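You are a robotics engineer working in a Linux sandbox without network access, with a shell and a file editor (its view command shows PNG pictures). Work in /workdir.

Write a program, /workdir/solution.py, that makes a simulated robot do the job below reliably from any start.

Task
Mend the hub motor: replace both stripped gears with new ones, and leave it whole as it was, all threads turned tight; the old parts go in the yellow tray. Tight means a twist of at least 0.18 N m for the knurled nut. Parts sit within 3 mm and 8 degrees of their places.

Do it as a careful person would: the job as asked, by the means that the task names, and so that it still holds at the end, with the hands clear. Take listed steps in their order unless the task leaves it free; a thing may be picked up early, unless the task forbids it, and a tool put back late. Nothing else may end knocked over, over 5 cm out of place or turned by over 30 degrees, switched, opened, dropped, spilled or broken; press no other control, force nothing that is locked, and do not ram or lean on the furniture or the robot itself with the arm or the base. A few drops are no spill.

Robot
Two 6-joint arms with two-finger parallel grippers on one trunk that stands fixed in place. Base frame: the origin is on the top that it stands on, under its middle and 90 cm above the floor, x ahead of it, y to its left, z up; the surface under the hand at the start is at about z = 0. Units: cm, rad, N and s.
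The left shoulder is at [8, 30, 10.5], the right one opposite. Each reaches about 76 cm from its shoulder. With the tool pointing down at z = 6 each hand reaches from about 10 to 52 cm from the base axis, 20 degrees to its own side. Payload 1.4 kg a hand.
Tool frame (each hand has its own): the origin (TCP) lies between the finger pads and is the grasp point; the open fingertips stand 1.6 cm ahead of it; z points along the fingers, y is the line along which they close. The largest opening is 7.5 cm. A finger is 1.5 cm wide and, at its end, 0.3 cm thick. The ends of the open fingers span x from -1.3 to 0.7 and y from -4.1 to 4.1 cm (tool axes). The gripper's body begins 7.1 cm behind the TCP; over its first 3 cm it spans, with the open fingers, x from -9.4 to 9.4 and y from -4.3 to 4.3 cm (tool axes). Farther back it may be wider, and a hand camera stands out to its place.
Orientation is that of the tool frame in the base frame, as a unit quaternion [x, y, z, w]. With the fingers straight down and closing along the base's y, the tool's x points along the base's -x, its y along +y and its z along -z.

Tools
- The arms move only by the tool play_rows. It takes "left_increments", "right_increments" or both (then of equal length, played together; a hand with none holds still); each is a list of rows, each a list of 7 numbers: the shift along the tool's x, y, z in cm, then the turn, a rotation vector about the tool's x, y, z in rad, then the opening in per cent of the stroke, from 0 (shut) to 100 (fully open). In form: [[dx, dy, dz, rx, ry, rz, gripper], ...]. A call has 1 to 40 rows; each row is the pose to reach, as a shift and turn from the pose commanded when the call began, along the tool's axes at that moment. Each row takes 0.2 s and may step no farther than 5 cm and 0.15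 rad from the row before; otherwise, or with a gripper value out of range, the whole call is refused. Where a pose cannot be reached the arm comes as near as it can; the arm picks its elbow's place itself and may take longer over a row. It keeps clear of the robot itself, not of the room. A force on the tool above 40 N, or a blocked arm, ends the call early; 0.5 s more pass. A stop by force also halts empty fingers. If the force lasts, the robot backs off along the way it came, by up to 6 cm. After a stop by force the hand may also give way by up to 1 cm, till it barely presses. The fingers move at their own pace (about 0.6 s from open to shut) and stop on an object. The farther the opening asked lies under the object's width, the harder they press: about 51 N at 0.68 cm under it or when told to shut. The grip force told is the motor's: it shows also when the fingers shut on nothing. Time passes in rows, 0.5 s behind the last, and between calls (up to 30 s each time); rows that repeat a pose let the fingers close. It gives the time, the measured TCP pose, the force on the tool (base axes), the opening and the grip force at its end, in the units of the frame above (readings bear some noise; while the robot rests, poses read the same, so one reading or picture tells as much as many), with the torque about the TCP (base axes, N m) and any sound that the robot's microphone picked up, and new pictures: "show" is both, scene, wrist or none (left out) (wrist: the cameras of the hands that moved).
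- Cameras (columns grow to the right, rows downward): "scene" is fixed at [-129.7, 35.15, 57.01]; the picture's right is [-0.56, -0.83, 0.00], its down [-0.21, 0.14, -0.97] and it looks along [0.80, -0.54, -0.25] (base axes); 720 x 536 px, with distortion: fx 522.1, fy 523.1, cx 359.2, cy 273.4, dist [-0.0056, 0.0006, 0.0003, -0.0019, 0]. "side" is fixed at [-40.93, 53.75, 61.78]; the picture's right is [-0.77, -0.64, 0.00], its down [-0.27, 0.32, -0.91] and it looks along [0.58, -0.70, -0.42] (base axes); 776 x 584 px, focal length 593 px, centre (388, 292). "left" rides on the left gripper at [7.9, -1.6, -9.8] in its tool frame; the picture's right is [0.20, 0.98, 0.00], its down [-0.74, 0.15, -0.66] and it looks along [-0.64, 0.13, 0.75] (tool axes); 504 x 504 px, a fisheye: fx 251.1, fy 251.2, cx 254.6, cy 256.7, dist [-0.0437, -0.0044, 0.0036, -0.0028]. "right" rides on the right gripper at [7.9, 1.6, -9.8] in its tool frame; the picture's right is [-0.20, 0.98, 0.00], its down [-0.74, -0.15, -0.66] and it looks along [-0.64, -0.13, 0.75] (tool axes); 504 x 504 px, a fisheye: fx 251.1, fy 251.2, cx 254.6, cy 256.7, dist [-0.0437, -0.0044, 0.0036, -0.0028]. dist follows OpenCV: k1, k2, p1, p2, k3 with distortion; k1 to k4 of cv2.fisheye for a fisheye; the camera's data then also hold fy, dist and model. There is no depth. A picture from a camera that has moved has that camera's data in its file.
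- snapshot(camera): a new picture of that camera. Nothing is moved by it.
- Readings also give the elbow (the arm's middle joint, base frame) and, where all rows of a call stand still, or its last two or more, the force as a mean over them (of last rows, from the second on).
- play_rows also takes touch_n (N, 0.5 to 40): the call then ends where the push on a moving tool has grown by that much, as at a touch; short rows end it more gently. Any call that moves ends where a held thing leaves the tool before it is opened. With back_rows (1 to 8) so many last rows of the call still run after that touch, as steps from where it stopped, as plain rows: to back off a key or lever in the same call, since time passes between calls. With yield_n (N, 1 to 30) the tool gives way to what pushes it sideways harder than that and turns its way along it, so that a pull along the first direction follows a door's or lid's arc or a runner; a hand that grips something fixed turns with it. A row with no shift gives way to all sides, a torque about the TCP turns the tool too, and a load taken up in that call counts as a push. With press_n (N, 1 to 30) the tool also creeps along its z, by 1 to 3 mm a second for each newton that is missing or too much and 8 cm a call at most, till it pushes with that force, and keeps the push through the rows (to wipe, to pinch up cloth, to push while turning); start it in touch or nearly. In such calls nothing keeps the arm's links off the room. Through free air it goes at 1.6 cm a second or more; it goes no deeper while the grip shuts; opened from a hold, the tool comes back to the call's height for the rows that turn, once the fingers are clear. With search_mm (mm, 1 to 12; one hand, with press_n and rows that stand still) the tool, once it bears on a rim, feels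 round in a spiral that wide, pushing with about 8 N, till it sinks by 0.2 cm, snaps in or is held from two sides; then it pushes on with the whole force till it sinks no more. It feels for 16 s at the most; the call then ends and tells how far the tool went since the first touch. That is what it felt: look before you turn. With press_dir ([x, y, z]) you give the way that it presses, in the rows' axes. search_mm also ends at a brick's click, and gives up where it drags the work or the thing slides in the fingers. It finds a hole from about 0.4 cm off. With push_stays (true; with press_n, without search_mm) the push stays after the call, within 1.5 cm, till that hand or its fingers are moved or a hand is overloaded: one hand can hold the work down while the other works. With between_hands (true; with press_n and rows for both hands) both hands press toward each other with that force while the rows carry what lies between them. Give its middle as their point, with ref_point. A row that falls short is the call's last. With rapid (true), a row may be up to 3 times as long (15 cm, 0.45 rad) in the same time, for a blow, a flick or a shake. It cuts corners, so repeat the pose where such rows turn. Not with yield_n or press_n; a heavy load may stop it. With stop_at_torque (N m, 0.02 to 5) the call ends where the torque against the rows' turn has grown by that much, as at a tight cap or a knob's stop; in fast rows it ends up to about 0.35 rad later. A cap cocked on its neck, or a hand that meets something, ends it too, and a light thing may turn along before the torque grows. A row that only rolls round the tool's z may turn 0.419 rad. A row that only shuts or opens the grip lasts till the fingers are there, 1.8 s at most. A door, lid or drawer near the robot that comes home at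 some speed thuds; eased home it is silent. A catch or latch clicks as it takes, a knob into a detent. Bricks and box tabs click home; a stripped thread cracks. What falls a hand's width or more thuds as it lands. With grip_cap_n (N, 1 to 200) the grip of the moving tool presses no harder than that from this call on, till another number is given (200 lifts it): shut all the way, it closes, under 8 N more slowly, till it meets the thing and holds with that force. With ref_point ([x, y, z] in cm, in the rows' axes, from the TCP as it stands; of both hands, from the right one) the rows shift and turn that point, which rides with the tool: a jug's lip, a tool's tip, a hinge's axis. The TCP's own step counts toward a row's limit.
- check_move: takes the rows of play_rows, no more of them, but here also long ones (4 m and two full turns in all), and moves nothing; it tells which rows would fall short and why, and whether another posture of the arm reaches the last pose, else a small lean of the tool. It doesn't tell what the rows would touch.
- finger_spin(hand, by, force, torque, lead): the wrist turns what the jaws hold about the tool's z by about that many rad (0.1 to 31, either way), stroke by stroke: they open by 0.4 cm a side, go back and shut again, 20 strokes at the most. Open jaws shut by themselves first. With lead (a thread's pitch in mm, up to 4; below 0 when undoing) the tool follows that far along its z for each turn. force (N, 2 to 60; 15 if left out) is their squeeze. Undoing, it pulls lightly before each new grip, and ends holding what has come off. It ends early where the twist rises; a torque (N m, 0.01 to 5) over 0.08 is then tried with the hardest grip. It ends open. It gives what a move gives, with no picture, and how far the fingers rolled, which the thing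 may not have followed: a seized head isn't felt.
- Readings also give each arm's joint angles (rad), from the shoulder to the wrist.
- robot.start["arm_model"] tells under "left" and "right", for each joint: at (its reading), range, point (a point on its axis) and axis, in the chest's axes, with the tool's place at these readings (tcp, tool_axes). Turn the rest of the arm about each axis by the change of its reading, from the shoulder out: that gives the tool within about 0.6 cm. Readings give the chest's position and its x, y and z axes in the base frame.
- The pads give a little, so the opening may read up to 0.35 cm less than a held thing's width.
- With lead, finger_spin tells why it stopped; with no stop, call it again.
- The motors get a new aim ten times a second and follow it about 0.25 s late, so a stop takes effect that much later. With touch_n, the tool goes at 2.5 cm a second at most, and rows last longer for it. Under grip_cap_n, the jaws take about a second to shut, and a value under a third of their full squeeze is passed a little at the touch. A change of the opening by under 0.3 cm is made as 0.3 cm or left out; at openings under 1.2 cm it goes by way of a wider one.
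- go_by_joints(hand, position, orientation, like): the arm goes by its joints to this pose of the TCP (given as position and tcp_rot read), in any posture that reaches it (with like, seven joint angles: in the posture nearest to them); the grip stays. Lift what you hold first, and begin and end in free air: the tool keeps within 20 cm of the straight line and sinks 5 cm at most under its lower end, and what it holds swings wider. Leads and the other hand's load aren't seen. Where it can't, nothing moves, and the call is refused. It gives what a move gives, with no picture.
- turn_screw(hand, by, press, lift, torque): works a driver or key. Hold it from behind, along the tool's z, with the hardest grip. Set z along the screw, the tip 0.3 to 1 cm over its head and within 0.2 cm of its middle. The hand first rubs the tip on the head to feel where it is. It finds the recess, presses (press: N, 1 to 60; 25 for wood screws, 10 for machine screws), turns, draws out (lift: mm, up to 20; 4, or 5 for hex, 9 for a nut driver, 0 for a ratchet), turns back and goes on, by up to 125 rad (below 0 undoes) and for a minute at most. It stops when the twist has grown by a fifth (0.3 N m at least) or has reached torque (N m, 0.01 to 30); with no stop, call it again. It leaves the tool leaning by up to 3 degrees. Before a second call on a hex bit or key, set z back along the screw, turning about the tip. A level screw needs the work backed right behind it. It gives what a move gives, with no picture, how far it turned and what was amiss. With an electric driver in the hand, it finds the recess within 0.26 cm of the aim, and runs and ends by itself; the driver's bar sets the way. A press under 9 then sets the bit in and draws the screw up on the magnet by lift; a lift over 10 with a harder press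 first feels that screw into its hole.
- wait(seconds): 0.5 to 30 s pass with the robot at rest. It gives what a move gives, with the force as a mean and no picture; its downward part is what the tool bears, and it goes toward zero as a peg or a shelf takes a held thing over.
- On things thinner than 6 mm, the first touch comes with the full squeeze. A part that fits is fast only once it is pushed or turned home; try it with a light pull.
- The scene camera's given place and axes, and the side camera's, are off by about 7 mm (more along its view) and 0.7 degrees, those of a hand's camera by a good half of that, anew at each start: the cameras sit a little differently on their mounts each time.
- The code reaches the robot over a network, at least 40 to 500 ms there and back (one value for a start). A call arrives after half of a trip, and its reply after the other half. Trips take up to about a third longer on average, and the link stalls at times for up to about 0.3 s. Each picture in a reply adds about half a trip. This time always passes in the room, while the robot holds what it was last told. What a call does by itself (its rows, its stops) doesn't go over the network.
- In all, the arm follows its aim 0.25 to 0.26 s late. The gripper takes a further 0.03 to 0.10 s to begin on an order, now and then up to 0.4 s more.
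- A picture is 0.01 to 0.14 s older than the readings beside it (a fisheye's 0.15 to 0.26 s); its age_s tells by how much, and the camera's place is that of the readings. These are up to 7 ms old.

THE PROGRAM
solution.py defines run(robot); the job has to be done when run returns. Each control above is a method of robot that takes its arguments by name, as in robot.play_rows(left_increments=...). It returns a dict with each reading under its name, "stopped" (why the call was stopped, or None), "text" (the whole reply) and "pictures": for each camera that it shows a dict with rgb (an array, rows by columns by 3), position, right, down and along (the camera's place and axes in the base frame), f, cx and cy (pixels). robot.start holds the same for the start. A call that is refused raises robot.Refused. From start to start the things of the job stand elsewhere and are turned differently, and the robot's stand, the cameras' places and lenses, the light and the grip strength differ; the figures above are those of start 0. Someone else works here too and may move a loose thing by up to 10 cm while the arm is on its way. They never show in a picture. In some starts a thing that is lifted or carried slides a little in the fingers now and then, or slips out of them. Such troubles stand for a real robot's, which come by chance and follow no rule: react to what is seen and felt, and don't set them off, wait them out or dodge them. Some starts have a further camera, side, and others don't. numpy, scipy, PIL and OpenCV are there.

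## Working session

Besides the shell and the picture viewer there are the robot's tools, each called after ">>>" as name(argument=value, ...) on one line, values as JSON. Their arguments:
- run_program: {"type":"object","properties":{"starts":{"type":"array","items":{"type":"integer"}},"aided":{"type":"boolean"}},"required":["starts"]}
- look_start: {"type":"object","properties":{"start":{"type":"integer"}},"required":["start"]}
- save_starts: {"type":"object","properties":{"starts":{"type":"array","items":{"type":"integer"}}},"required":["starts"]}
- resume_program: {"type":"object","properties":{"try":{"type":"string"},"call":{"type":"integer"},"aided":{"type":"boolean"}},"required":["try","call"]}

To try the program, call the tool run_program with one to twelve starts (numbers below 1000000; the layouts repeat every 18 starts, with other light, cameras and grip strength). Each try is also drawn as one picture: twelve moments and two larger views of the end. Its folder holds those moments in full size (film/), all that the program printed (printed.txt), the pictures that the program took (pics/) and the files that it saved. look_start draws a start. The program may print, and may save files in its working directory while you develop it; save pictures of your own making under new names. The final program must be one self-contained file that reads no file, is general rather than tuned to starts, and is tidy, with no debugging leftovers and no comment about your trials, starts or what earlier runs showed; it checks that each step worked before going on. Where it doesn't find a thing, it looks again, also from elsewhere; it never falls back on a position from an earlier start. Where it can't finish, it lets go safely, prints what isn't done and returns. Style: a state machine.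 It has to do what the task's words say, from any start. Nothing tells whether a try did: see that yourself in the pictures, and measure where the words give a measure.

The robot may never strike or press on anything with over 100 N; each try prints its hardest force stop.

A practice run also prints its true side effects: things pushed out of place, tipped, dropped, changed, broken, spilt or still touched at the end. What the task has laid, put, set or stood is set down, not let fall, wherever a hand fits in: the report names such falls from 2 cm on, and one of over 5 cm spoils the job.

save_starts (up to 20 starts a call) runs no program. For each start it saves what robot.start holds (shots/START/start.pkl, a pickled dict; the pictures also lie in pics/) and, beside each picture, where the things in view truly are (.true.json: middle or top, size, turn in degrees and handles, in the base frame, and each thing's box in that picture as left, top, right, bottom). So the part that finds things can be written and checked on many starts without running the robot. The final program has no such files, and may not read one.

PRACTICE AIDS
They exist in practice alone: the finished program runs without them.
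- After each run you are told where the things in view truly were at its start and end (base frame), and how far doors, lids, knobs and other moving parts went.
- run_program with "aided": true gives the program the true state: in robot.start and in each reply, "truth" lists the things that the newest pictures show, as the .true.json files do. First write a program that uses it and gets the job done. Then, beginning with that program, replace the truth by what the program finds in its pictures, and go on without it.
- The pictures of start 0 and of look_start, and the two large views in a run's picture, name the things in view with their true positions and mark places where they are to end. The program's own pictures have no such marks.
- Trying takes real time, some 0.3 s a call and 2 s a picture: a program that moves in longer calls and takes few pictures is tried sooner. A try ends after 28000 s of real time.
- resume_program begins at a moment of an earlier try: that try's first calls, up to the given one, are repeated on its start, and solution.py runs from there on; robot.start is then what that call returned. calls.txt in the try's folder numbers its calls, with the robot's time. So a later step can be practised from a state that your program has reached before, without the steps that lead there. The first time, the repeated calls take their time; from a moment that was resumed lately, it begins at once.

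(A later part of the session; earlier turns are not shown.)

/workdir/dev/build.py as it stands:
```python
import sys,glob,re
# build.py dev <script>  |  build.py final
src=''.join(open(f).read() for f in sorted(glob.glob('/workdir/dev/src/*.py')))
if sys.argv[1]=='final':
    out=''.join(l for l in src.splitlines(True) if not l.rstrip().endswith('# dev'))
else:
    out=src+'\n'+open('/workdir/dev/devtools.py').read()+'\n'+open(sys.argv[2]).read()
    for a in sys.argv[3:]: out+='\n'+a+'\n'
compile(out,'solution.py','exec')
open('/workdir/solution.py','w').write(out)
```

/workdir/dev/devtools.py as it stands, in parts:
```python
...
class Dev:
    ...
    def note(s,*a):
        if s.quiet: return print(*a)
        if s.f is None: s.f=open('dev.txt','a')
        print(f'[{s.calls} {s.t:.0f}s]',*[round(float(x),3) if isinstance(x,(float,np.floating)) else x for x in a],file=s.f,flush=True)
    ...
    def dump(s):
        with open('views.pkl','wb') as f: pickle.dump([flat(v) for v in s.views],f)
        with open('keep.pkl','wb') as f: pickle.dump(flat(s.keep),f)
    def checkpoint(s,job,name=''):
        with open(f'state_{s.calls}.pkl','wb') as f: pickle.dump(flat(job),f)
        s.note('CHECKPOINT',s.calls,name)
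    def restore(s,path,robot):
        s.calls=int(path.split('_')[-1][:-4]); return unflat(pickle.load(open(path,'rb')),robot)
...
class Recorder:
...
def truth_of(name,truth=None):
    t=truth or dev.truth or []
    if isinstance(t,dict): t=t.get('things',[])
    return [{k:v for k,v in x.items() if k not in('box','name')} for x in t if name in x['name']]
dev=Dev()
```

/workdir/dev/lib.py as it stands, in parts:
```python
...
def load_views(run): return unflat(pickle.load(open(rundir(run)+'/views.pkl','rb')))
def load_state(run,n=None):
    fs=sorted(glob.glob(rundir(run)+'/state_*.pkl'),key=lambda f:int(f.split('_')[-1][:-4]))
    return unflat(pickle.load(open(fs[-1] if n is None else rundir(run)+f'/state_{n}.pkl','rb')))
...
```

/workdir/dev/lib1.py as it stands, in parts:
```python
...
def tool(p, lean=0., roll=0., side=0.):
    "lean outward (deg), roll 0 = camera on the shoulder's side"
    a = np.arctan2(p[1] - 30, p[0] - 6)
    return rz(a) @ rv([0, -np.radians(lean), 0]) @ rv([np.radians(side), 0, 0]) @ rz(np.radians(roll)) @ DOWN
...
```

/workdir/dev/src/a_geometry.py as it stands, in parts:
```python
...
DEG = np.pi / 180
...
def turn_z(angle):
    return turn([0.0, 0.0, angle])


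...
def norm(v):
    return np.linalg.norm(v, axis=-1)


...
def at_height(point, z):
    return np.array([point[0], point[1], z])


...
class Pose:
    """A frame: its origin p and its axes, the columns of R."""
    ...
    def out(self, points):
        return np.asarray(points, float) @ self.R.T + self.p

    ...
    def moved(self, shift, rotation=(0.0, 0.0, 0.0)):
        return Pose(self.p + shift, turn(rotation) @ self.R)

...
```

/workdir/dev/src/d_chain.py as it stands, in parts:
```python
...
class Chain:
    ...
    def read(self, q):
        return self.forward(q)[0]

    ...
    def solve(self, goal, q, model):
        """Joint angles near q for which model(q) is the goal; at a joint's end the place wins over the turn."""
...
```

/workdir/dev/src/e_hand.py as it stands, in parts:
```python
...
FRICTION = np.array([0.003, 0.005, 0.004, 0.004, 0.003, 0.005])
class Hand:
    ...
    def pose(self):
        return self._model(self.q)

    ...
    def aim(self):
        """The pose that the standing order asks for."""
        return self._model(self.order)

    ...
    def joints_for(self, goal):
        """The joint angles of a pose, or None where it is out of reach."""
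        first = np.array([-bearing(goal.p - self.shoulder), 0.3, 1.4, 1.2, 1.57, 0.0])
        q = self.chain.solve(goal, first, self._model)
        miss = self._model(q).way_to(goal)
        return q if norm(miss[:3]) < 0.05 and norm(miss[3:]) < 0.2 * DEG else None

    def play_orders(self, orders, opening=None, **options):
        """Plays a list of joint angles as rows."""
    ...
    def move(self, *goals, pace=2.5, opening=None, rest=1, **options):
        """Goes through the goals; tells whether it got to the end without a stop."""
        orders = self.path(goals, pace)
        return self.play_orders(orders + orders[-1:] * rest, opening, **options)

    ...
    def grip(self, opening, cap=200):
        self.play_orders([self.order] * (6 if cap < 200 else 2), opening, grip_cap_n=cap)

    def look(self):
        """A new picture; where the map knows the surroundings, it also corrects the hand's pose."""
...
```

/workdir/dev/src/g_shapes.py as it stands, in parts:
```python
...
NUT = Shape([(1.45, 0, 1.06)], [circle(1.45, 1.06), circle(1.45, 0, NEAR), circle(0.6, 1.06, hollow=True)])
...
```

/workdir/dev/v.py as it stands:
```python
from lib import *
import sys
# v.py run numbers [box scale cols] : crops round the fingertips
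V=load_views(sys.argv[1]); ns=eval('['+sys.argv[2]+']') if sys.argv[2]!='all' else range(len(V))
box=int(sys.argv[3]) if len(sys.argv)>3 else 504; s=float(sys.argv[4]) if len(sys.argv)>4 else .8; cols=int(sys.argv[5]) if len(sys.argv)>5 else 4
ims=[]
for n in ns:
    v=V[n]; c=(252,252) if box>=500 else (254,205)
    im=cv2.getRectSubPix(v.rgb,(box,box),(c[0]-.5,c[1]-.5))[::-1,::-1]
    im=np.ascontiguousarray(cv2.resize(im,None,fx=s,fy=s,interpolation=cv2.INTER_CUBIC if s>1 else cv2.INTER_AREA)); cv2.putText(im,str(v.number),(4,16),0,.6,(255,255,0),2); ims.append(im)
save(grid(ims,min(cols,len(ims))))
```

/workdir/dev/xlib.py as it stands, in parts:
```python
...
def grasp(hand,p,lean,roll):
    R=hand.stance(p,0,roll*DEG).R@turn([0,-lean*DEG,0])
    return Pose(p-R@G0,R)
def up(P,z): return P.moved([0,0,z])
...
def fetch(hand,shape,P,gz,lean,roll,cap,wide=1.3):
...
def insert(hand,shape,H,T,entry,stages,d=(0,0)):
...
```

View /workdir/pics/m.png

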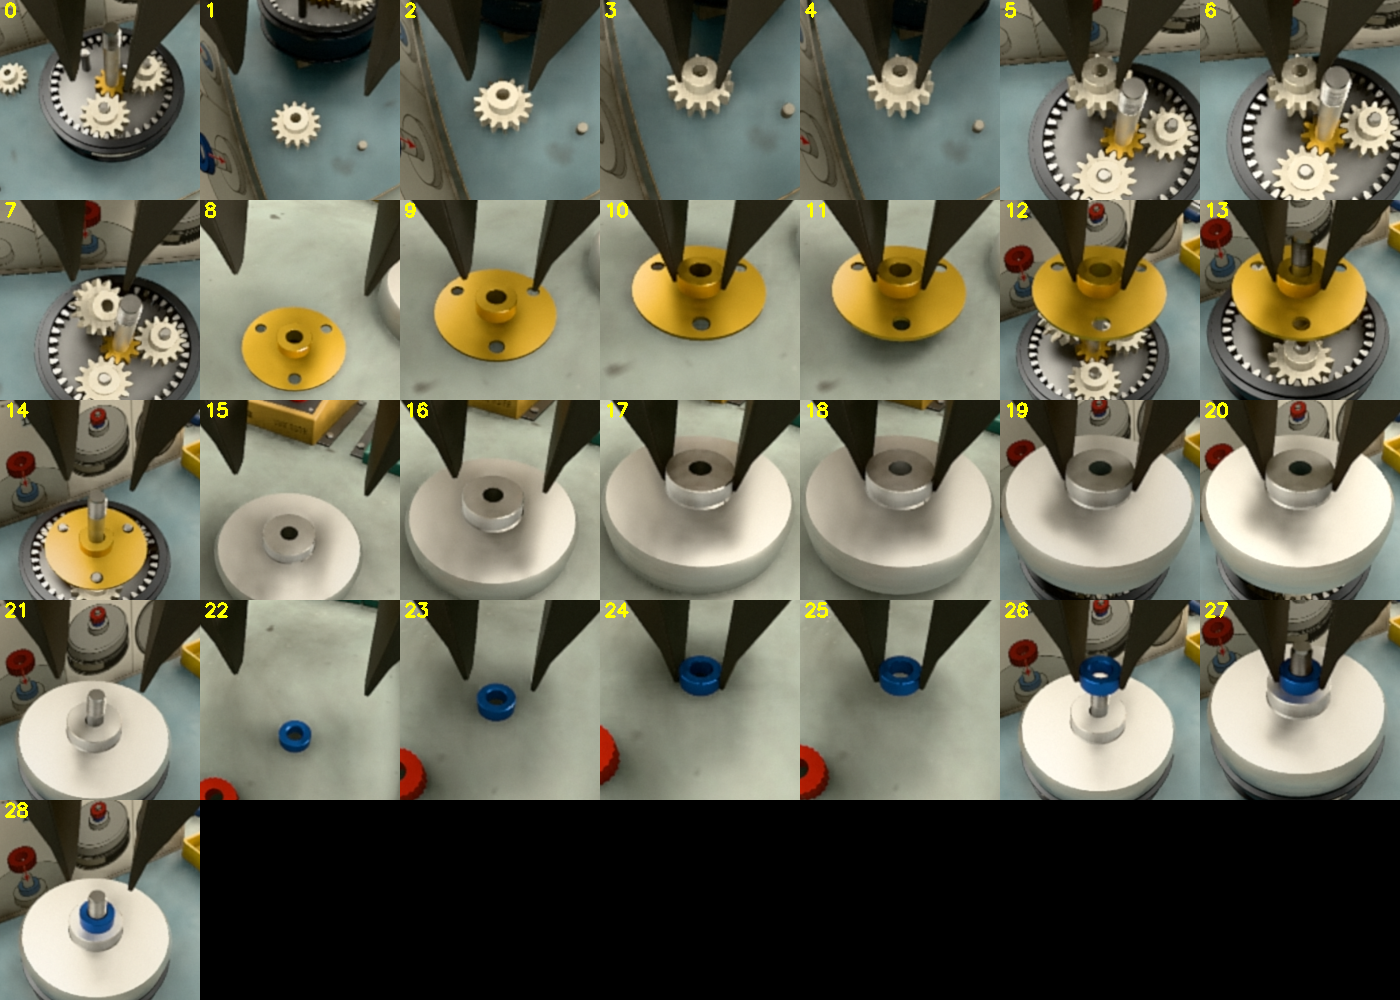

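```bash
cd /workdir/dev; cat x3.py; grep -v "view\|look" ../runs/008_start0/dev.txt | head -24 | cut -c1-150 | sed 's/ \+/ /g'
```

```text
def run(robot):
    robot=Recorder(robot)
    try:
        S=dev.restore('/workdir/runs/007_start0/state_78.pkl',robot); hand,face=S['hand'],S['face']
        top=face+[0,0,3.26]
        at=lambda roll,z=0:hand.stance(top+[0,0,z],0,roll*DEG)
        z=.4; M=dev.motion; dev.motion=lambda *a:None
        for k in range(14):
            hand.move(at(-100,z),rest=1)
            hand.grip(0,25); z0=hand.pose.p[2]
            z+=.105
            hand.move(at(0,z-.05),at(100,z),pace=1); z1=hand.pose.p[2]
            hand.move(at(100,z+.6)); z2=hand.pose.p[2]; F=hand.force
            hand.look(); dev.note(k,z0,z1,z2,F,hand.width,truth_of('nut'))
            if z2-z1>.35: break
            hand.move(at(100,z)); hand.grip(4.2); hand.move(at(0,z),at(-100,z))
        dev.motion=M
        hand.move(at(100,z+1.6)); hand.look()
        dev.checkpoint(S)
    finally:
        dev.dump()
[83 91s] 0 12.445 12.524 12.587 [-2.2 3.2 -1. ] 2.85 [{'centre': [31.8, 6.3, 12.1], 'size': [3.0, 3.0, 1.1], 'yaw': -51.0, 'tilt': 0, 'foot_top_z': [
[91 112s] 1 12.487 12.578 12.614 [-4. 0.7 0. ] 2.84 [{'centre': [31.8, 6.3, 12.2], 'size': [3.0, 3.0, 1.1], 'yaw': 149.0, 'tilt': 0, 'foot_top_z': 
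[99 133s] 2 12.514 12.611 12.652 [-3.5 2.3 0. ] 2.86 [{'centre': [31.8, 6.3, 12.3], 'size': [3.0, 3.0, 1.1], 'yaw': -13.0, 'tilt': 0, 'foot_top_z': 
[107 154s] 3 12.658 12.723 12.768 [-2.5 1.4 -1.5] 2.83 [{'centre': [31.8, 6.3, 12.4], 'size': [3.0, 3.0, 1.1], 'yaw': -174.0, 'tilt': 0, 'foot_top_z'
[115 175s] 4 12.701 12.811 12.831 [-2.1 1.1 -1. ] 2.84 [{'centre': [31.7, 6.3, 12.5], 'size': [3.0, 3.0, 1.1], 'yaw': 24.0, 'tilt': 0, 'foot_top_z': 
[123 196s] 5 12.735 12.816 12.852 [-3. 2.3 -1. ] 2.83 [{'centre': [31.7, 6.3, 12.6], 'size': [3.0, 3.0, 1.1], 'yaw': -136.0, 'tilt': 0, 'foot_top_z'
[131 217s] 6 12.921 13.068 13.088 [-3.7 1.3 -1.5] 2.83 [{'centre': [31.7, 6.3, 12.7], 'size': [3.0, 3.0, 1.1], 'yaw': 63.0, 'tilt': 0, 'foot_top_z': 
[139 238s] 7 13.066 13.177 13.195 [-3.5 0.6 -1.5] 2.85 [{'centre': [31.7, 6.3, 12.8], 'size': [3.0, 3.0, 1.1], 'yaw': -97.0, 'tilt': 0, 'foot_top_z':
[147 259s] 8 13.118 13.249 13.27 [-3. 0.6 -0.6] 2.84 [{'centre': [31.7, 6.3, 12.9], 'size': [3.0, 3.0, 1.1], 'yaw': 102.0, 'tilt': 0, 'foot_top_z': 
[155 280s] 9 13.246 13.367 13.823 [-1.7 0. -1.6] 2.85 [{'centre': [31.7, 6.4, 13.5], 'size': [3.0, 3.0, 1.1], 'yaw': -60.0, 'tilt': 0, 'foot_top_z':
[156 281s] at [31.93 6.39 14.99] lag [-0.84 0.27 -1.08] [ 0.4 -0.2 -0.5] F [-1.7 1.1 -0.9] Tz -0.03 w 2.85 23.1 
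[157 281s] CHECKPOINT 157 
```

```bash
cd /workdir/dev; cat > x11.py <<'E'
exec(open('/workdir/dev/xlib.py').read())
def run(robot):
    robot=Recorder(robot)
    try:
        S=dev.restore('/workdir/runs/016_start0/state_446.pkl',robot); hand,face,M=[S[k] for k in 'hand face M'.split()]
        b=face[2]-9.2
        shape,P,gz,lean,cap=NUT,Pose([22.2,36,b]),.8,10,25
        hand.move(grasp(hand,at_height(P.p,13),lean,0))
        H=fetch(hand,shape,P,gz,lean,0,cap)
        hand.move(up(hand.aim,8),grasp(hand,np.array([29,20,14.5+gz]),lean,0),grasp(hand,at_height(M.p,14.5+gz),lean,0))
        T=Pose(M.out([0,0,12.45]),M.R); e=.45
        H=insert(hand,shape,H,T,e,(e+.3,.2,-.4))
        hand.move(Pose(hand.pose.p,hand.aim.R))
        hand.grip(4.2); hand.look(); dev.note(truth_of('nut'))
        dev.checkpoint(S)
        def at(roll,z): return grasp(hand,M.out([0,0,z]),0,roll)
        z=12.45
        hand.move(at(0,z),at(100,z))
        for k in range(14):
            hand.grip(0,25); z0=hand.pose.p[2]
            ok=hand.move(at(100,z-.25),at(0,z-.3),at(-100,z-.35),pace=1,stop_at_torque=.3); z1=hand.pose.p[2]; T=hand.torque; F=hand.force; st=hand.stopped
            v=hand.look(); dev.note('STROKE',k,z0,z1,F,T,np.degrees(hand.q[5]),hand.width,st,truth_of('nut'))
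            if st: break
            z=max(z-.1,11.75)
            hand.move(at(-100,z)); hand.grip(4.2); hand.move(at(0,z),at(100,z))
            if k==8: dev.checkpoint(S)
        dev.checkpoint(S)
    finally:
        dev.dump()
E
python build.py dev x11.py
```

```text
(no output)
```

>>> resume_program(try="016_start0", call=446, aided=true)

```text
start 0: the program ran to its end; ended at 1033 s after 106 calls; force stops 0; side effects: none; picture: runs/017_start0/film.png
truly, at the start (base frame, cm): planet gear middle [23.5, 15.0, 2.2], turned -175.0 degrees; planet gear middle [38.1, 15.9, 2.2], turned 86.0 degrees; motor cover middle [31.8, 6.3, 8.6], turned -90.0 degrees; seal spacer middle [31.8, 6.3, 10.9], turned -90.0 degrees; knurled nut middle [31.8, 6.3, 11.9], turned -90.0 degrees; yellow tray top [36.2, -21.1, 1.6], turned -90.0 degrees; scrap tray middle [36.2, -21.1, 2.7], turned -90.0 degrees; crimp press sliding table middle [54.0, -36.0, 3.8], slid to 12.0 (shut 0.0, open 12.0); wheel hub bearing middle [32.0, -47.0, 4.1], slid to 0.0 (shut 0.0, open 0.7); wheel hub middle [32.0, -47.0, 1.9], turned 0.0 degrees; motor shell middle [31.8, 6.3, 7.3], turned -90.0 degrees; programmer speed limit dial middle [59.5, -12.2, 6.6], turned to 0.0 degrees (shut 0.0, open 120.0); crimp press ram middle [66.5, -36.0, 16.7], slid to -0.0 (shut 0.0, open 3.6); pack charger mode dial middle [58.8, 25.3, 7.4], turned to 0.0 degrees (shut 0.0, open 120.0); wheel hub bearing middle [26.0, -56.0, 4.1], slid to 0.0 (shut 0.0, open 0.7); wheel hub middle [26.0, -56.0, 1.9], turned 0.0 degrees
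truly, at the end (base frame, cm): planet gear middle [31.8, 3.3, 6.4], turned -90.0 degrees; planet gear middle [29.2, 7.7, 6.4], turned -166.0 degrees; planet gear middle [34.4, 7.7, 6.4], turned -169.0 degrees; gear retainer middle [31.8, 6.2, 8.0], turned -91.0 degrees; motor cover middle [31.9, 6.3, 8.6], turned -93.0 degrees; seal spacer middle [31.8, 6.2, 10.9], turned -42.0 degrees; knurled nut middle [22.2, 35.9, 0.6], turned -97.0 degrees; stripped gear middle [38.3, -20.0, 2.6], turned 86.0 degrees; stripped gear middle [34.3, -19.9, 2.6], turned -72.0 degrees; yellow tray top [36.2, -21.1, 1.6], turned -90.0 degrees; motor shell middle [31.8, 6.3, 7.3], turned -90.0 degrees; scrap tray middle [36.2, -21.1, 2.7], turned -90.0 degrees; motor repair board middle [31.4, -1.9, 1.4], turned -90.0 degrees; motor leaflet middle [48.2, 3.0, 14.9], turned -90.0 degrees; crimp press sliding table middle [54.0, -36.0, 3.8], slid to 12.0 (shut 0.0, open 12.0); wheel hub bearing middle [32.0, -47.0, 4.1], slid to 0.0 (shut 0.0, open 0.7)
truly, parts that move: crimp press sliding table slides from 0 (shut) to 120 (open) mm: 120 at the start, 120 to 120 on the way, 120 at the end; wheel hub bearing slides from 0 (shut) to 7 (open) mm: 0 at the start, 0 to 0 on the way, 0 at the end; programmer speed limit dial turns from 0 (shut) to 120 (open) degrees: 0 at the start, 0 to 0 on the way, 0 at the end; crimp press ram slides from 0 (shut) to 36 (open) mm: -0 at the start, -0 to -0 on the way, -0 at the end; pack charger mode dial turns from 0 (shut) to 120 (open) degrees: 0 at the start, 0 to 0 on the way, 0 at the end; service bench left top drawer slides from 0 (shut) to 368 (open) mm: 0 at the start, 0 to 0 on the way, 0 at the end; load tester load button slides from 0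 (shut) to 3 (open) mm: -0 at the start, -0 to -0 on the way, -0 at the end
```

```bash
cd /workdir/dev; grep -v "view\|look\|  at " ../runs/017_start0/dev.txt | cut -c1-400 | sed "s/ \+/ /g; s/'size': [^]]*]//"; grep "{'the" ../runs/017_start0/dev.txt; tail -8 ../runs/017_start0/dev.txt | cut -c1-300; python v.py 017 all 150 1.3 7
```

```text
[449 735s] found [22.09 35.95 -0.41] 0.005 0.778
[451 737s] found [22.15 35.94 -0.41] 0.007 0.741
[454 741s] inhand [-0.02 0.14 -0.1 ] [-0.42 -0.18 1.86] 0.66 world [22.14 35.96 -0.4 ] -1.747 0.759
[456 743s] inhand [-0.02 0.07 -0.12] [-0.03 -0.36 0.05] 0.82 world [22.15 35.96 -0.39] -1.774 0.948
[460 750s] inhand [-0.33 -0.59 -0.03] [-0.02 -0.05 0.1 ] 0.0 world [31.89 6.43 13.02] -63.853 0.484
[460 750s] TEST (0, 0) lag [0.36 0.64 0. ] aimtilt 0.14
[461 752s] now 0.75 [-0.45 0.13 7.02] 25.574 0.446 [ 2.2 -2.1 1.7]
[462 754s] now 0.2 [-0.24 -0.03 2.07] 25.592 0.464 [-2.8 2. -2.8]
[463 755s] now -0.4 [-0.07 -0.05 -4.01] 25.571 0.393 [ 2.3 -0.9 1.3]
[464 755s] inhand [ 1.7 -0.57 0.06] [-0.06 -0.78 -0. ] 0.0 world [31.79 6.45 11.6 ] -63.854 0.375
[467 758s] [{'centre': [22.2, 35.9, 0.6], , 'yaw': -97.0, 'tilt': 0, 'foot_top_z': [0.0, 1.1]}]
[467 758s] CHECKPOINT 467 
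[471 773s] STROKE 0 12.994 12.878 [ 2.3 -3.3 2.2] [0.06 0.18 0.13] -91.945 1.13 None [{'centre': [22.2, 35.9, 0.6], , 'yaw': -97.0, 'tilt': 0, 'foot_top_z': [0.0, 1.1]}]
[477 792s] STROKE 1 12.798 12.715 [ 2.8 -1.7 2.8] [-0.03 0.11 0.11] -91.834 1.13 None [{'centre': [22.2, 35.9, 0.6], , 'yaw': -97.0, 'tilt': 0, 'foot_top_z': [0.0, 1.1]}]
[483 812s] STROKE 2 12.78 12.638 [ 2.8 -1. 2.1] [-0.1 0.07 0.15] -91.639 1.13 None [{'centre': [22.2, 35.9, 0.6], , 'yaw': -97.0, 'tilt': 0, 'foot_top_z': [0.0, 1.1]}]
[489 831s] STROKE 3 12.582 12.533 [ 2.1 -3.1 2.3] [-0.07 -0.04 0.16] -91.664 1.13 None [{'centre': [22.2, 35.9, 0.6], , 'yaw': -97.0, 'tilt': 0, 'foot_top_z': [0.0, 1.1]}]
[495 851s] STROKE 4 12.499 12.39 [ 2.3 -2.1 2.5] [0.01 0.17 0.13] -91.509 1.13 None [{'centre': [22.2, 35.9, 0.6], , 'yaw': -97.0, 'tilt': 0, 'foot_top_z': [0.0, 1.1]}]
[501 870s] STROKE 5 12.491 12.41 [ 1.2 -3.6 3.4] [0.06 0.18 0.17] -91.614 1.13 None [{'centre': [22.2, 35.9, 0.6], , 'yaw': -97.0, 'tilt': 0, 'foot_top_z': [0.0, 1.1]}]
[507 890s] STROKE 6 12.378 12.398 [ 5.4 -4.7 6. ] [0.15 0.32 0.18] -92.059 1.14 None [{'centre': [22.2, 35.9, 0.6], , 'yaw': -97.0, 'tilt': 0, 'foot_top_z': [0.0, 1.1]}]
[513 909s] STROKE 7 12.227 12.178 [ 0.8 -1.8 2.6] [0.02 0.08 0.04] -92.096 2.27 None [{'centre': [22.2, 35.9, 0.6], , 'yaw': -97.0, 'tilt': 0, 'foot_top_z': [0.0, 1.1]}]
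[519 928s] STROKE 8 12.244 12.197 [ 2.8 -0.9 3.5] [0.03 0.07 0.05] -91.781 2.27 None [{'centre': [22.2, 35.9, 0.6], , 'yaw': -97.0, 'tilt': 0, 'foot_top_z': [0.0, 1.1]}]
[522 937s] CHECKPOINT 522 
[525 947s] STROKE 9 12.234 12.168 [ 1.1 -2.2 2.2] [0.05 0.04 0.03] -92.096 2.25 None [{'centre': [22.2, 35.9, 0.6], , 'yaw': -97.0, 'tilt': 0, 'foot_top_z': [0.0, 1.1]}]
[531 966s] STROKE 10 12.189 12.171 [ 1.5 -1.6 1.5] [0.05 0.09 0.02] -91.808 2.28 None [{'centre': [22.2, 35.9, 0.6], , 'yaw': -97.0, 'tilt': 0, 'foot_top_z': [0.0, 1.1]}]
[537 985s] STROKE 11 12.258 12.192 [ 2.9 -1.8 2.4] [0.05 0.09 0.06] -92.097 2.27 None [{'centre': [22.2, 35.9, 0.6], , 'yaw': -97.0, 'tilt': 0, 'foot_top_z': [0.0, 1.1]}]
[543 1004s] STROKE 12 12.283 12.223 [ 1.7 -1.7 2.8] [0. 0.1 0.06] -92.093 2.27 None [{'centre': [22.2, 35.9, 0.6], , 'yaw': -97.0, 'tilt': 0, 'foot_top_z': [0.0, 1.1]}]
[549 1023s] STROKE 13 12.25 12.186 [ 2. -1.5 2.7] [0.02 0.1 0.09] -91.962 2.27 None [{'centre': [22.2, 35.9, 0.6], , 'yaw': -97.0, 'tilt': 0, 'foot_top_z': [0.0, 1.1]}]
[552 1033s] CHECKPOINT 552 
[548 1023s]   at [32.13  6.36 12.19] lag [ 1.59 -0.51  3.2 ] [ 0.  -0.3  0.6] F [ 2.  -1.5  2.7] Tz 0.09 w 2.27 21.6  
[549 1023s] look 21 [0.26 0.19 0.01 0.14 0.06 0.04]
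[549 1023s]   view 20
[549 1023s] STROKE 13 12.25 12.186 [ 2.  -1.5  2.7] [0.02 0.1  0.09] -91.962 2.27 None [{'centre': [22.2, 35.9, 0.6], 'size': [3.0, 3.0, 1.1], 'yaw': -97.0, 'tilt': 0, 'foot_top_z': [0.0, 1.1]}]
[550 1025s]   at [32.12  6.43 12.3 ] lag [2.27 1.07 0.76] [ 0.2 -0.3  0.6] F [-0.8  2.2  0.8] Tz 0.03 w 2.27 21.3  
[551 1026s]   at [32.13  6.37 12.28] lag [2.44 0.41 0.62] [ 0.1 -0.3  0.2] F [ 1.4 -1.2  1. ] Tz 0.06 w 4.17 0.1  
[552 1033s]   at [31.96  6.27 12.25] lag [-0.18 -1.42  0.19] [ 0.3  0.1 -0.4] F [ 1.9 -1.3  1.1] Tz -0.04 w 4.17 0.0  
[552 1033s] CHECKPOINT 552 
```

View /workdir/pics/m.png

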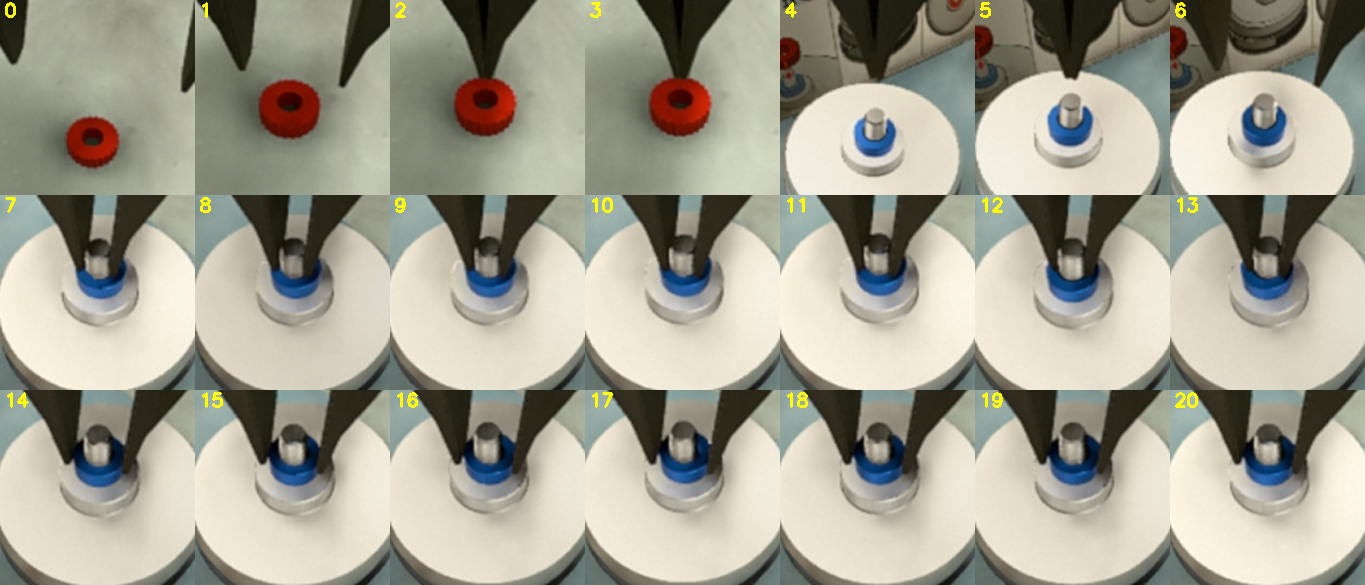

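```bash
cd /workdir/dev; grep "  at \|look" ../runs/017_start0/dev.txt | head -12| cut -c1-200 | sed 's/ \+/ /g'; cat > f16.py <<'E'
from lib import *
V=load_views('017')
for v in V[:4]: print(np.degrees(v.q).round(), v.tool.p, v.agreed)
E
python f16.py
```

```text
[447 733s] at [22.21 35.89 13.8 ] lag [ 0.22 -0.13 -0.9 ] [ 0. 0. -0.2] F [3.2 0.9 2.4] Tz -0.02 w 3.29 0.1 
[448 735s] at [22.22 35.98 7.4 ] lag [ 1.06 -0.48 1.06] [ 0.1 -0.1 -0.4] F [-0.2 -0.2 1.8] Tz 0.02 w 7.47 0.1 
[449 735s] look 39 [-0.8 -0.46 -0.06 -0.07 -0.02 -0.11]
[450 737s] at [22.2 35.86 4.12] lag [ 1.34 -0.29 8.39] [ 0.1 -0.5 -0.2] F [ 0.6 -0.5 3.3] Tz 0.02 w 4.17 0.0 {'left hand out of reach, approached as far as the arm can': "row 2 (row 2: the arm 
[451 737s] look 37 [-0.52 -0.12 0.16 -0.11 -0.08 0.01]
[452 738s] at [22.16 35.88 4.08] lag [ 0.8 -0.72 27.81] [ 0.1 -0.4 -0.4] F [1.1 0.4 1.8] Tz -0.01 w 4.17 0.2 {'left hand out of reach, approached as far as the arm can': "row 1 (row 1: the arm wo
[453 741s] at [22.14 35.87 3.98] lag [-0.35 0.28 -1.15] [-0.1 0.3 -0. ] F [ 1.6 -0.6 0.4] Tz 0.03 w 0.0 0.0 
[454 741s] look 27 [-0.59 -0.23 0.01 -0.15 0.02 -0.02]
[455 743s] at [22.16 35.9 3.98] lag [ 0.71 -0.28 1.82] [-0. -0.2 -0.2] F [ 1.5 -0.7 0.8] Tz 0.01 w 0.0 0.1 
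[456 743s] look 28 [-0.6 -0.18 0.03 -0.16 0.04 0. ]
[457 748s] at [32. 6.64 16.35] lag [-0.59 0.95 1.66] [-0.2 -0.3 0.2] F [-1.8 1.9 -3. ] Tz 0.03 w 0.0 0.0 
[458 749s] at [31.95 6.4 18.42] lag [-0.4 0.43 0.65] [-0. -0.4 -0.1] F [-4.5 4. -4.7] Tz 0.03 w 0.0 0.0 
[-21. -20. 131.  60.  88.   1.] [22.2  35.85  7.38] 39
[-21. -19. 137.  52.  88.   0.] [22.2  35.89  4.12] 37
[-21. -18. 137.  52.  88.   0.] [22.16 35.89  3.98] 27
[-21. -18. 137.  52.  88.   0.] [22.17 35.89  3.97] 28
```

```bash
cd /workdir/dev; grep "out of reach" ../runs/017_start0/dev.txt | head -3| cut -c1-700 | sed 's/ \+/ /g'; cat > f17.py <<'E'
from lib import *
exec(open('xlib.py').read())
S=load_state('010'); hand=S['hand']
for r in (12,14,16,18,20,24,28):
    row=[]
    for lean in (-10,0,10,20):
      for roll in (0,90):
        g=grasp(hand,hand.shoulder*[1,1,0]+[r,0,.4],lean,roll); q=hand.joints_for(g)
        row.append(None if q is None else tuple(int(x) for x in np.degrees(q[1:4])))
    print(r,row)
E
python f17.py
```

```text
[450 737s] at [22.2 35.86 4.12] lag [ 1.34 -0.29 8.39] [ 0.1 -0.5 -0.2] F [ 0.6 -0.5 3.3] Tz 0.02 w 4.17 0.0 {'left hand out of reach, approached as far as the arm can': "row 2 (row 2: the arm would meet the robot's body; short by 0.7 cm and 0.0 rad)"}
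[452 738s] at [22.16 35.88 4.08] lag [ 0.8 -0.72 27.81] [ 0.1 -0.4 -0.4] F [1.1 0.4 1.8] Tz -0.01 w 4.17 0.2 {'left hand out of reach, approached as far as the arm can': "row 1 (row 1: the arm would meet the robot's body; short by 0.7 cm and 0.0 rad)"}
12 [(-6, 138, 58), (-20, 148, 58), (-18, 144, 54), (-27, 150, 58), (-31, 150, 51), (-31, 150, 60), (-45, 156, 50), (-29, 149, 63)]
14 [(-1, 134, 58), (-16, 146, 56), (-12, 141, 53), (-22, 147, 56), (-25, 147, 48), (-25, 147, 57), (-38, 154, 45), (-24, 147, 60)]
16 [(2, 130, 58), (-11, 142, 54), (-8, 137, 51), (-17, 144, 54), (-19, 144, 46), (-19, 144, 55), (-32, 151, 41), (-18, 143, 57)]
18 [(6, 125, 58), (-7, 139, 53), (-3, 133, 51), (-12, 140, 52), (-14, 141, 44), (-14, 141, 53), (-25, 149, 38), (-13, 140, 55)]
20 [(10, 120, 59), (-3, 135, 52), (0, 129, 51), (-7, 136, 51), (-9, 137, 43), (-9, 137, 52), (-20, 146, 35), (-8, 136, 54)]
24 [(18, 110, 61), (4, 127, 51), (9, 119, 52), (1, 128, 51), (0, 129, 42), (0, 129, 51), (-10, 138, 32), (0, 128, 53)]
28 [(26, 99, 65), (12, 118, 52), (17, 109, 54), (9, 119, 51), (7, 120, 42), (7, 120, 52), (-1, 130, 31), (8, 119, 54)]
```

```bash
cd /workdir/dev; sed -i 's/hand.move(grasp(hand,at_height(P.p,13),lean,0))/hand.move(grasp(hand,at_height(P.p,13),lean,70))/; s/fetch(hand,shape,P,gz,lean,0,cap)/fetch(hand,shape,P,gz,lean,70,cap)/; s/pace=1,stop_at_torque/pace=2.5,stop_at_torque/' x11.py; python build.py dev x11.py
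```

```text
(no output)
```

>>> resume_program(try="016_start0", call=446, aided=true)

```text
start 0: the program ran to its end; ended at 1036 s after 106 calls; force stops 0; side effects: none; picture: runs/018_start0/film.png
truly, at the start (base frame, cm): planet gear middle [23.5, 15.0, 2.2], turned -175.0 degrees; planet gear middle [38.1, 15.9, 2.2], turned 86.0 degrees; motor cover middle [31.8, 6.3, 8.6], turned -90.0 degrees; seal spacer middle [31.8, 6.3, 10.9], turned -90.0 degrees; knurled nut middle [31.8, 6.3, 11.9], turned -90.0 degrees; yellow tray top [36.2, -21.1, 1.6], turned -90.0 degrees; scrap tray middle [36.2, -21.1, 2.7], turned -90.0 degrees; crimp press sliding table middle [54.0, -36.0, 3.8], slid to 12.0 (shut 0.0, open 12.0); wheel hub bearing middle [32.0, -47.0, 4.1], slid to 0.0 (shut 0.0, open 0.7); wheel hub middle [32.0, -47.0, 1.9], turned 0.0 degrees; motor shell middle [31.8, 6.3, 7.3], turned -90.0 degrees; programmer speed limit dial middle [59.5, -12.2, 6.6], turned to 0.0 degrees (shut 0.0, open 120.0); crimp press ram middle [66.5, -36.0, 16.7], slid to -0.0 (shut 0.0, open 3.6); pack charger mode dial middle [58.8, 25.3, 7.4], turned to 0.0 degrees (shut 0.0, open 120.0); wheel hub bearing middle [26.0, -56.0, 4.1], slid to 0.0 (shut 0.0, open 0.7); wheel hub middle [26.0, -56.0, 1.9], turned 0.0 degrees
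truly, at the end (base frame, cm): motor cover middle [31.8, 6.3, 8.6], turned -93.0 degrees; seal spacer middle [31.7, 6.3, 10.9], turned -55.0 degrees; knurled nut middle [21.7, 13.8, 1.8], turned 117.0 degrees; stripped gear middle [38.3, -20.0, 2.6], turned 86.0 degrees; stripped gear middle [34.3, -19.9, 2.6], turned -72.0 degrees; yellow tray top [36.2, -21.1, 1.6], turned -90.0 degrees; motor shell middle [31.8, 6.3, 7.3], turned -90.0 degrees; scrap tray middle [36.2, -21.1, 2.7], turned -90.0 degrees; motor repair board middle [31.4, -1.9, 1.4], turned -90.0 degrees; motor leaflet middle [48.2, 3.0, 14.9], turned -90.0 degrees; crimp press sliding table middle [54.0, -36.0, 3.8], slid to 12.0 (shut 0.0, open 12.0); wheel hub bearing middle [32.0, -47.0, 4.1], slid to 0.0 (shut 0.0, open 0.7); wheel hub middle [32.0, -47.0, 1.9], turned 0.0 degrees; programmer speed limit dial middle [59.5, -12.2, 6.6], turned to 0.0 degrees (shut 0.0, open 120.0); crimp press ram middle [66.5, -36.0, 16.7], slid to -0.0 (shut 0.0, open 3.6); wheel hub bearing middle [26.0, -56.0, 4.1], slid to 0.0 (shut 0.0, open 0.7)
truly, parts that move: crimp press sliding table slides from 0 (shut) to 120 (open) mm: 120 at the start, 120 to 120 on the way, 120 at the end; wheel hub bearing slides from 0 (shut) to 7 (open) mm: 0 at the start, 0 to 0 on the way, 0 at the end; programmer speed limit dial turns from 0 (shut) to 120 (open) degrees: 0 at the start, 0 to 0 on the way, 0 at the end; crimp press ram slides from 0 (shut) to 36 (open) mm: -0 at the start, -0 to -0 on the way, -0 at the end; pack charger mode dial turns from 0 (shut) to 120 (open) degrees: 0 at the start, 0 to 0 on the way, 0 at the end; service bench left top drawer slides from 0 (shut) to 368 (open) mm: 0 at the start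, 0 to 0 on the way, 0 at the end
```

```bash
cd /workdir/dev; grep -v "view\|look\|  at " ../runs/018_start0/dev.txt | cut -c1-400 | sed "s/ \+/ /g; s/'size': [^]]*]//"; grep "{'the" ../runs/018_start0/dev.txt; tail -6 ../runs/018_start0/dev.txt | cut -c1-300; python v.py 018 all 150 1.3 7
```

```text
[449 736s] found [22.08 35.97 -0.41] 0.002 0.833
[451 738s] found [22.12 36.14 -0.41] 0.001 0.673
[454 742s] inhand [-0.38 0.16 -0.18] [-0.05 -2.21 -2.41] 0.628 world [22.1 36.18 -0.38] 2.379 2.239
[456 744s] inhand [ 0.19 -0.09 -0.21] [ 0.21 -0.3 0.39] 0.878 world [22. 36.09 1.89] 2.223 2.332
[460 754s] inhand [ 0.55 -0.07 -0.12] [ 0.17 0.17 -0.58] 0.561 world [31.56 6.2 12.96] -129.798 0.875
[460 754s] TEST (0, 0) lag [1.15 1.49 0. ] aimtilt 0.607
[461 755s] now 0.75 [-1.74 -1.48 5.98] -40.468 0.369 [ 1.2 -2.2 2.3]
[462 757s] now 0.2 [-1.35 -0.87 3.54] -40.412 0.356 [ 1. -2.4 2.9]
[463 758s] now -0.4 [-1.03 -1.15 3.2 ] -40.423 1.035 [ 1.3 -2.9 5.3]
[464 758s] inhand [ 0.21 0. -0.2 ] [ 0.2 1.53 -0.33] 0.61 world [31.79 6.26 12.42] -129.811 0.987
[467 761s] [{'centre': [21.7, 13.8, 1.8], , 'yaw': 117.0, 'tilt': 0, 'foot_top_z': [1.2, 2.3]}]
[467 761s] CHECKPOINT 467 
[471 776s] STROKE 0 12.725 12.621 [0.4 0.5 0.8] [0.04 0.06 0.17] -92.178 1.13 None [{'centre': [21.7, 13.8, 1.8], , 'yaw': 117.0, 'tilt': 0, 'foot_top_z': [1.2, 2.3]}]
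[477 795s] STROKE 1 12.675 12.543 [ 3.8 -1.7 3.1] [0.19 0.28 0.15] -91.682 1.13 None [{'centre': [21.7, 13.8, 1.8], , 'yaw': 117.0, 'tilt': 0, 'foot_top_z': [1.2, 2.3]}]
[483 815s] STROKE 2 12.595 12.485 [ 2.4 -1.9 2.6] [0.12 0.17 0.12] -91.727 1.13 None [{'centre': [21.7, 13.8, 1.8], , 'yaw': 117.0, 'tilt': 0, 'foot_top_z': [1.2, 2.3]}]
[489 835s] STROKE 3 12.409 12.402 [ 2.7 -1.8 3.1] [0.01 0.16 0.13] -91.684 1.13 None [{'centre': [21.7, 13.8, 1.8], , 'yaw': 117.0, 'tilt': 0, 'foot_top_z': [1.2, 2.3]}]
[495 854s] STROKE 4 12.374 12.32 [-0.8 0.8 0.7] [0.09 0.22 0.19] -91.685 1.14 None [{'centre': [21.7, 13.8, 1.8], , 'yaw': 117.0, 'tilt': 0, 'foot_top_z': [1.2, 2.3]}]
[501 873s] STROKE 5 12.401 12.409 [ 2.3 -2.5 4.2] [0.21 0.29 0.13] -91.658 1.13 None [{'centre': [21.7, 13.8, 1.8], , 'yaw': 117.0, 'tilt': 0, 'foot_top_z': [1.2, 2.3]}]
[507 892s] STROKE 6 12.368 12.392 [ 1.1 -2.2 4.1] [0.18 0.32 0.19] -91.66 1.14 None [{'centre': [21.7, 13.8, 1.8], , 'yaw': 117.0, 'tilt': 0, 'foot_top_z': [1.2, 2.3]}]
[513 911s] STROKE 7 12.117 12.145 [ 1.7 -1.6 3.4] [0.01 0.06 0.07] -92.085 2.28 None [{'centre': [21.7, 13.8, 1.8], , 'yaw': 117.0, 'tilt': 0, 'foot_top_z': [1.2, 2.3]}]
[519 930s] STROKE 8 12.195 12.217 [ 4.6 -5.2 3.9] [0.03 0.11 0.09] -92.109 2.27 None [{'centre': [21.7, 13.8, 1.8], , 'yaw': 117.0, 'tilt': 0, 'foot_top_z': [1.2, 2.3]}]
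[522 940s] CHECKPOINT 522 
[525 949s] STROKE 9 12.108 12.136 [ 2.3 -2.4 1.8] [-0.05 0.08 0.02] -92.114 2.25 None [{'centre': [21.7, 13.8, 1.8], , 'yaw': 117.0, 'tilt': 0, 'foot_top_z': [1.2, 2.3]}]
[531 968s] STROKE 10 12.194 12.193 [ 1.4 -1.7 3.2] [0.01 0.09 0.04] -92.199 2.27 None [{'centre': [21.7, 13.8, 1.8], , 'yaw': 117.0, 'tilt': 0, 'foot_top_z': [1.2, 2.3]}]
[537 988s] STROKE 11 12.21 12.172 [ 0.3 -0.4 2.3] [-0.03 0.08 0.06] -92.051 2.25 None [{'centre': [21.7, 13.8, 1.8], , 'yaw': 117.0, 'tilt': 0, 'foot_top_z': [1.2, 2.3]}]
[543 1007s] STROKE 12 12.209 12.178 [ 2.7 -2.2 3.1] [-0.03 0.06 0.01] -91.923 2.29 None [{'centre': [21.7, 13.8, 1.8], , 'yaw': 117.0, 'tilt': 0, 'foot_top_z': [1.2, 2.3]}]
[549 1026s] STROKE 13 12.119 12.139 [ 1.7 -2.5 2.6] [0.01 0.13 0.05] -92.119 2.27 None [{'centre': [21.7, 13.8, 1.8], , 'yaw': 117.0, 'tilt': 0, 'foot_top_z': [1.2, 2.3]}]
[552 1035s] CHECKPOINT 552 
[549 1026s]   view 20
[549 1026s] STROKE 13 12.119 12.139 [ 1.7 -2.5  2.6] [0.01 0.13 0.05] -92.119 2.27 None [{'centre': [21.7, 13.8, 1.8], 'size': [3.0, 3.0, 1.1], 'yaw': 117.0, 'tilt': 0, 'foot_top_z': [1.2, 2.3]}]
[550 1028s]   at [31.95  6.3  12.17] lag [ 0.46 -0.25 -0.54] [-0.5 -0.2  0.7] F [-1.2  2.5 -0.8] Tz 0.01 w 2.27 23.7  
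[551 1029s]   at [31.94  6.28 12.19] lag [ 0.41 -0.41 -0.32] [-0.4 -0.3  0.5] F [-0.4  0.8 -0.2] Tz 0.03 w 4.17 0.2  
[552 1035s]   at [31.96  6.33 12.2 ] lag [ 0.41 -0.14 -0.16] [ 0.1 -0.2 -0.3] F [ 2.2 -0.8  0.4] Tz -0.06 w 4.17 0.1  
[552 1035s] CHECKPOINT 552 
```

View /workdir/pics/m.png

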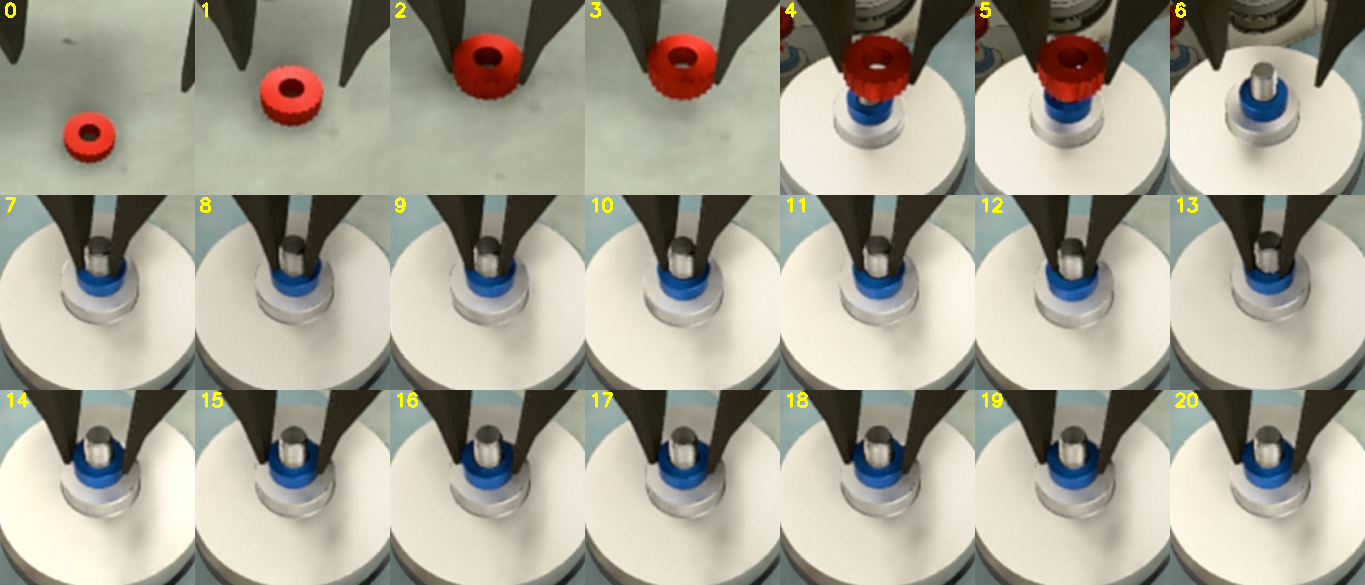

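```bash
cd /workdir/dev; cat > x12.py <<'E'
exec(open('/workdir/dev/xlib.py').read())
def run(robot):
    robot=Recorder(robot)
    try:
        S=dev.restore('/workdir/runs/016_start0/state_446.pkl',robot); hand,face,M=[S[k] for k in 'hand face M'.split()]
        dev.motion=lambda *a:None; rng=np.random.default_rng(1); R={}
        def err(g): return (hand.pose.p-g.p)*10
        def shake(g,amps):
            q=hand.chain.solve(g,hand.order,hand._model)
            hand.play_orders([q+FRICTION*a*(-1)**k for k,a in enumerate(amps)]+[q])
        for n in range(8):
            g=grasp(hand,M.out([rng.normal()*.3,rng.normal()*.3,14.2]),12,rng.uniform(-20,20)); d=rng.normal(size=3)*[2,2,0]+[0,0,2.5]
            for s in 'BCDE':
                hand.move(g.moved(d),up(g,1.5)); hand.move(up(g,.9),pace=.5); E=[err(up(g,.9))]; off=np.zeros(3)
                if s=='B':
                    for z in (.6,.3,0):
                        off-=E[-1]/10*[1,1,0]; hand.move(up(g,z).moved(off),pace=.15); E.append(err(up(g,z)))
                if s in 'CDE':
                    amps={'C':(3,2.6,2.2,1.8,1.5,1.2,1,.8),'D':(2.2,2,1.8,1.6,1.4,1.2,1,.8,.6),'E':(5,4,3,2.5,2,1.5)}[s]
                    for k in range(2):
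                        shake(up(g,.4).moved(off),amps); E.append(err(up(g,.4))); off-=E[-1]/10
                    shake(g.moved(off),amps); E.append(err(g))
                R.setdefault(s,[]).append(E)
        for s in R:
            E=np.array(R[s])@turn_z(-42.5*DEG); dev.note(s,'mean',E.mean(0).ravel(),'\n   sd',E.std(0).ravel(),'max',norm(E[:,:,:2]).max(0))
    finally:
        dev.dump()
E
python build.py dev x12.py
```

```text
(no output)
```

>>> resume_program(try="016_start0", call=446)

```text
start 0: the program ran to its end; ended at 1040 s after 160 calls; force stops 0; side effects: none; picture: runs/019_start0/film.png
truly, at the start (base frame, cm): planet gear middle [23.5, 15.0, 2.2], turned -175.0 degrees; planet gear middle [38.1, 15.9, 2.2], turned 86.0 degrees; motor cover middle [31.8, 6.3, 8.6], turned -90.0 degrees; seal spacer middle [31.8, 6.3, 10.9], turned -90.0 degrees; knurled nut middle [31.8, 6.3, 11.9], turned -90.0 degrees; yellow tray top [36.2, -21.1, 1.6], turned -90.0 degrees; scrap tray middle [36.2, -21.1, 2.7], turned -90.0 degrees; crimp press sliding table middle [54.0, -36.0, 3.8], slid to 12.0 (shut 0.0, open 12.0); wheel hub bearing middle [32.0, -47.0, 4.1], slid to 0.0 (shut 0.0, open 0.7); wheel hub middle [32.0, -47.0, 1.9], turned 0.0 degrees; motor shell middle [31.8, 6.3, 7.3], turned -90.0 degrees; programmer speed limit dial middle [59.5, -12.2, 6.6], turned to 0.0 degrees (shut 0.0, open 120.0); crimp press ram middle [66.5, -36.0, 16.7], slid to -0.0 (shut 0.0, open 3.6); pack charger mode dial middle [58.8, 25.3, 7.4], turned to 0.0 degrees (shut 0.0, open 120.0); wheel hub bearing middle [26.0, -56.0, 4.1], slid to 0.0 (shut 0.0, open 0.7); wheel hub middle [26.0, -56.0, 1.9], turned 0.0 degrees
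truly, at the end (base frame, cm): motor cover middle [31.8, 6.3, 8.6], turned -93.0 degrees; seal spacer middle [31.7, 6.3, 10.9], turned -94.0 degrees; knurled nut middle [22.2, 35.9, 0.6], turned -97.0 degrees; stripped gear middle [38.3, -20.0, 2.6], turned 86.0 degrees; stripped gear middle [34.4, -19.9, 2.6], turned -72.0 degrees; yellow tray top [36.2, -21.1, 1.6], turned -90.0 degrees; motor shell middle [31.7, 6.3, 7.3], turned -90.0 degrees; scrap tray middle [36.2, -21.1, 2.7], turned -90.0 degrees; motor leaflet middle [48.2, 3.0, 14.9], turned -90.0 degrees; motor repair board middle [31.4, -1.9, 1.4], turned -90.0 degrees; crimp press sliding table middle [54.0, -36.0, 3.8], slid to 12.0 (shut 0.0, open 12.0); wheel hub bearing middle [32.0, -47.0, 4.1], slid to 0.0 (shut 0.0, open 0.7); wheel hub middle [32.0, -47.0, 1.9], turned 0.0 degrees; programmer speed limit dial middle [59.5, -12.2, 6.6], turned to 0.0 degrees (shut 0.0, open 120.0); crimp press ram middle [66.5, -36.0, 16.7], slid to -0.0 (shut 0.0, open 3.6); wheel hub bearing middle [26.0, -56.0, 4.1], slid to 0.0 (shut 0.0, open 0.7)
truly, parts that move: crimp press sliding table slides from 0 (shut) to 120 (open) mm: 120 at the start, 120 to 120 on the way, 120 at the end; wheel hub bearing slides from 0 (shut) to 7 (open) mm: 0 at the start, 0 to 0 on the way, 0 at the end; programmer speed limit dial turns from 0 (shut) to 120 (open) degrees: 0 at the start, 0 to 0 on the way, 0 at the end; crimp press ram slides from 0 (shut) to 36 (open) mm: -0 at the start, -0 to -0 on the way, -0 at the end; pack charger mode dial turns from 0 (shut) to 120 (open) degrees: 0 at the start, 0 to 0 on the way, 0 at the end
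```

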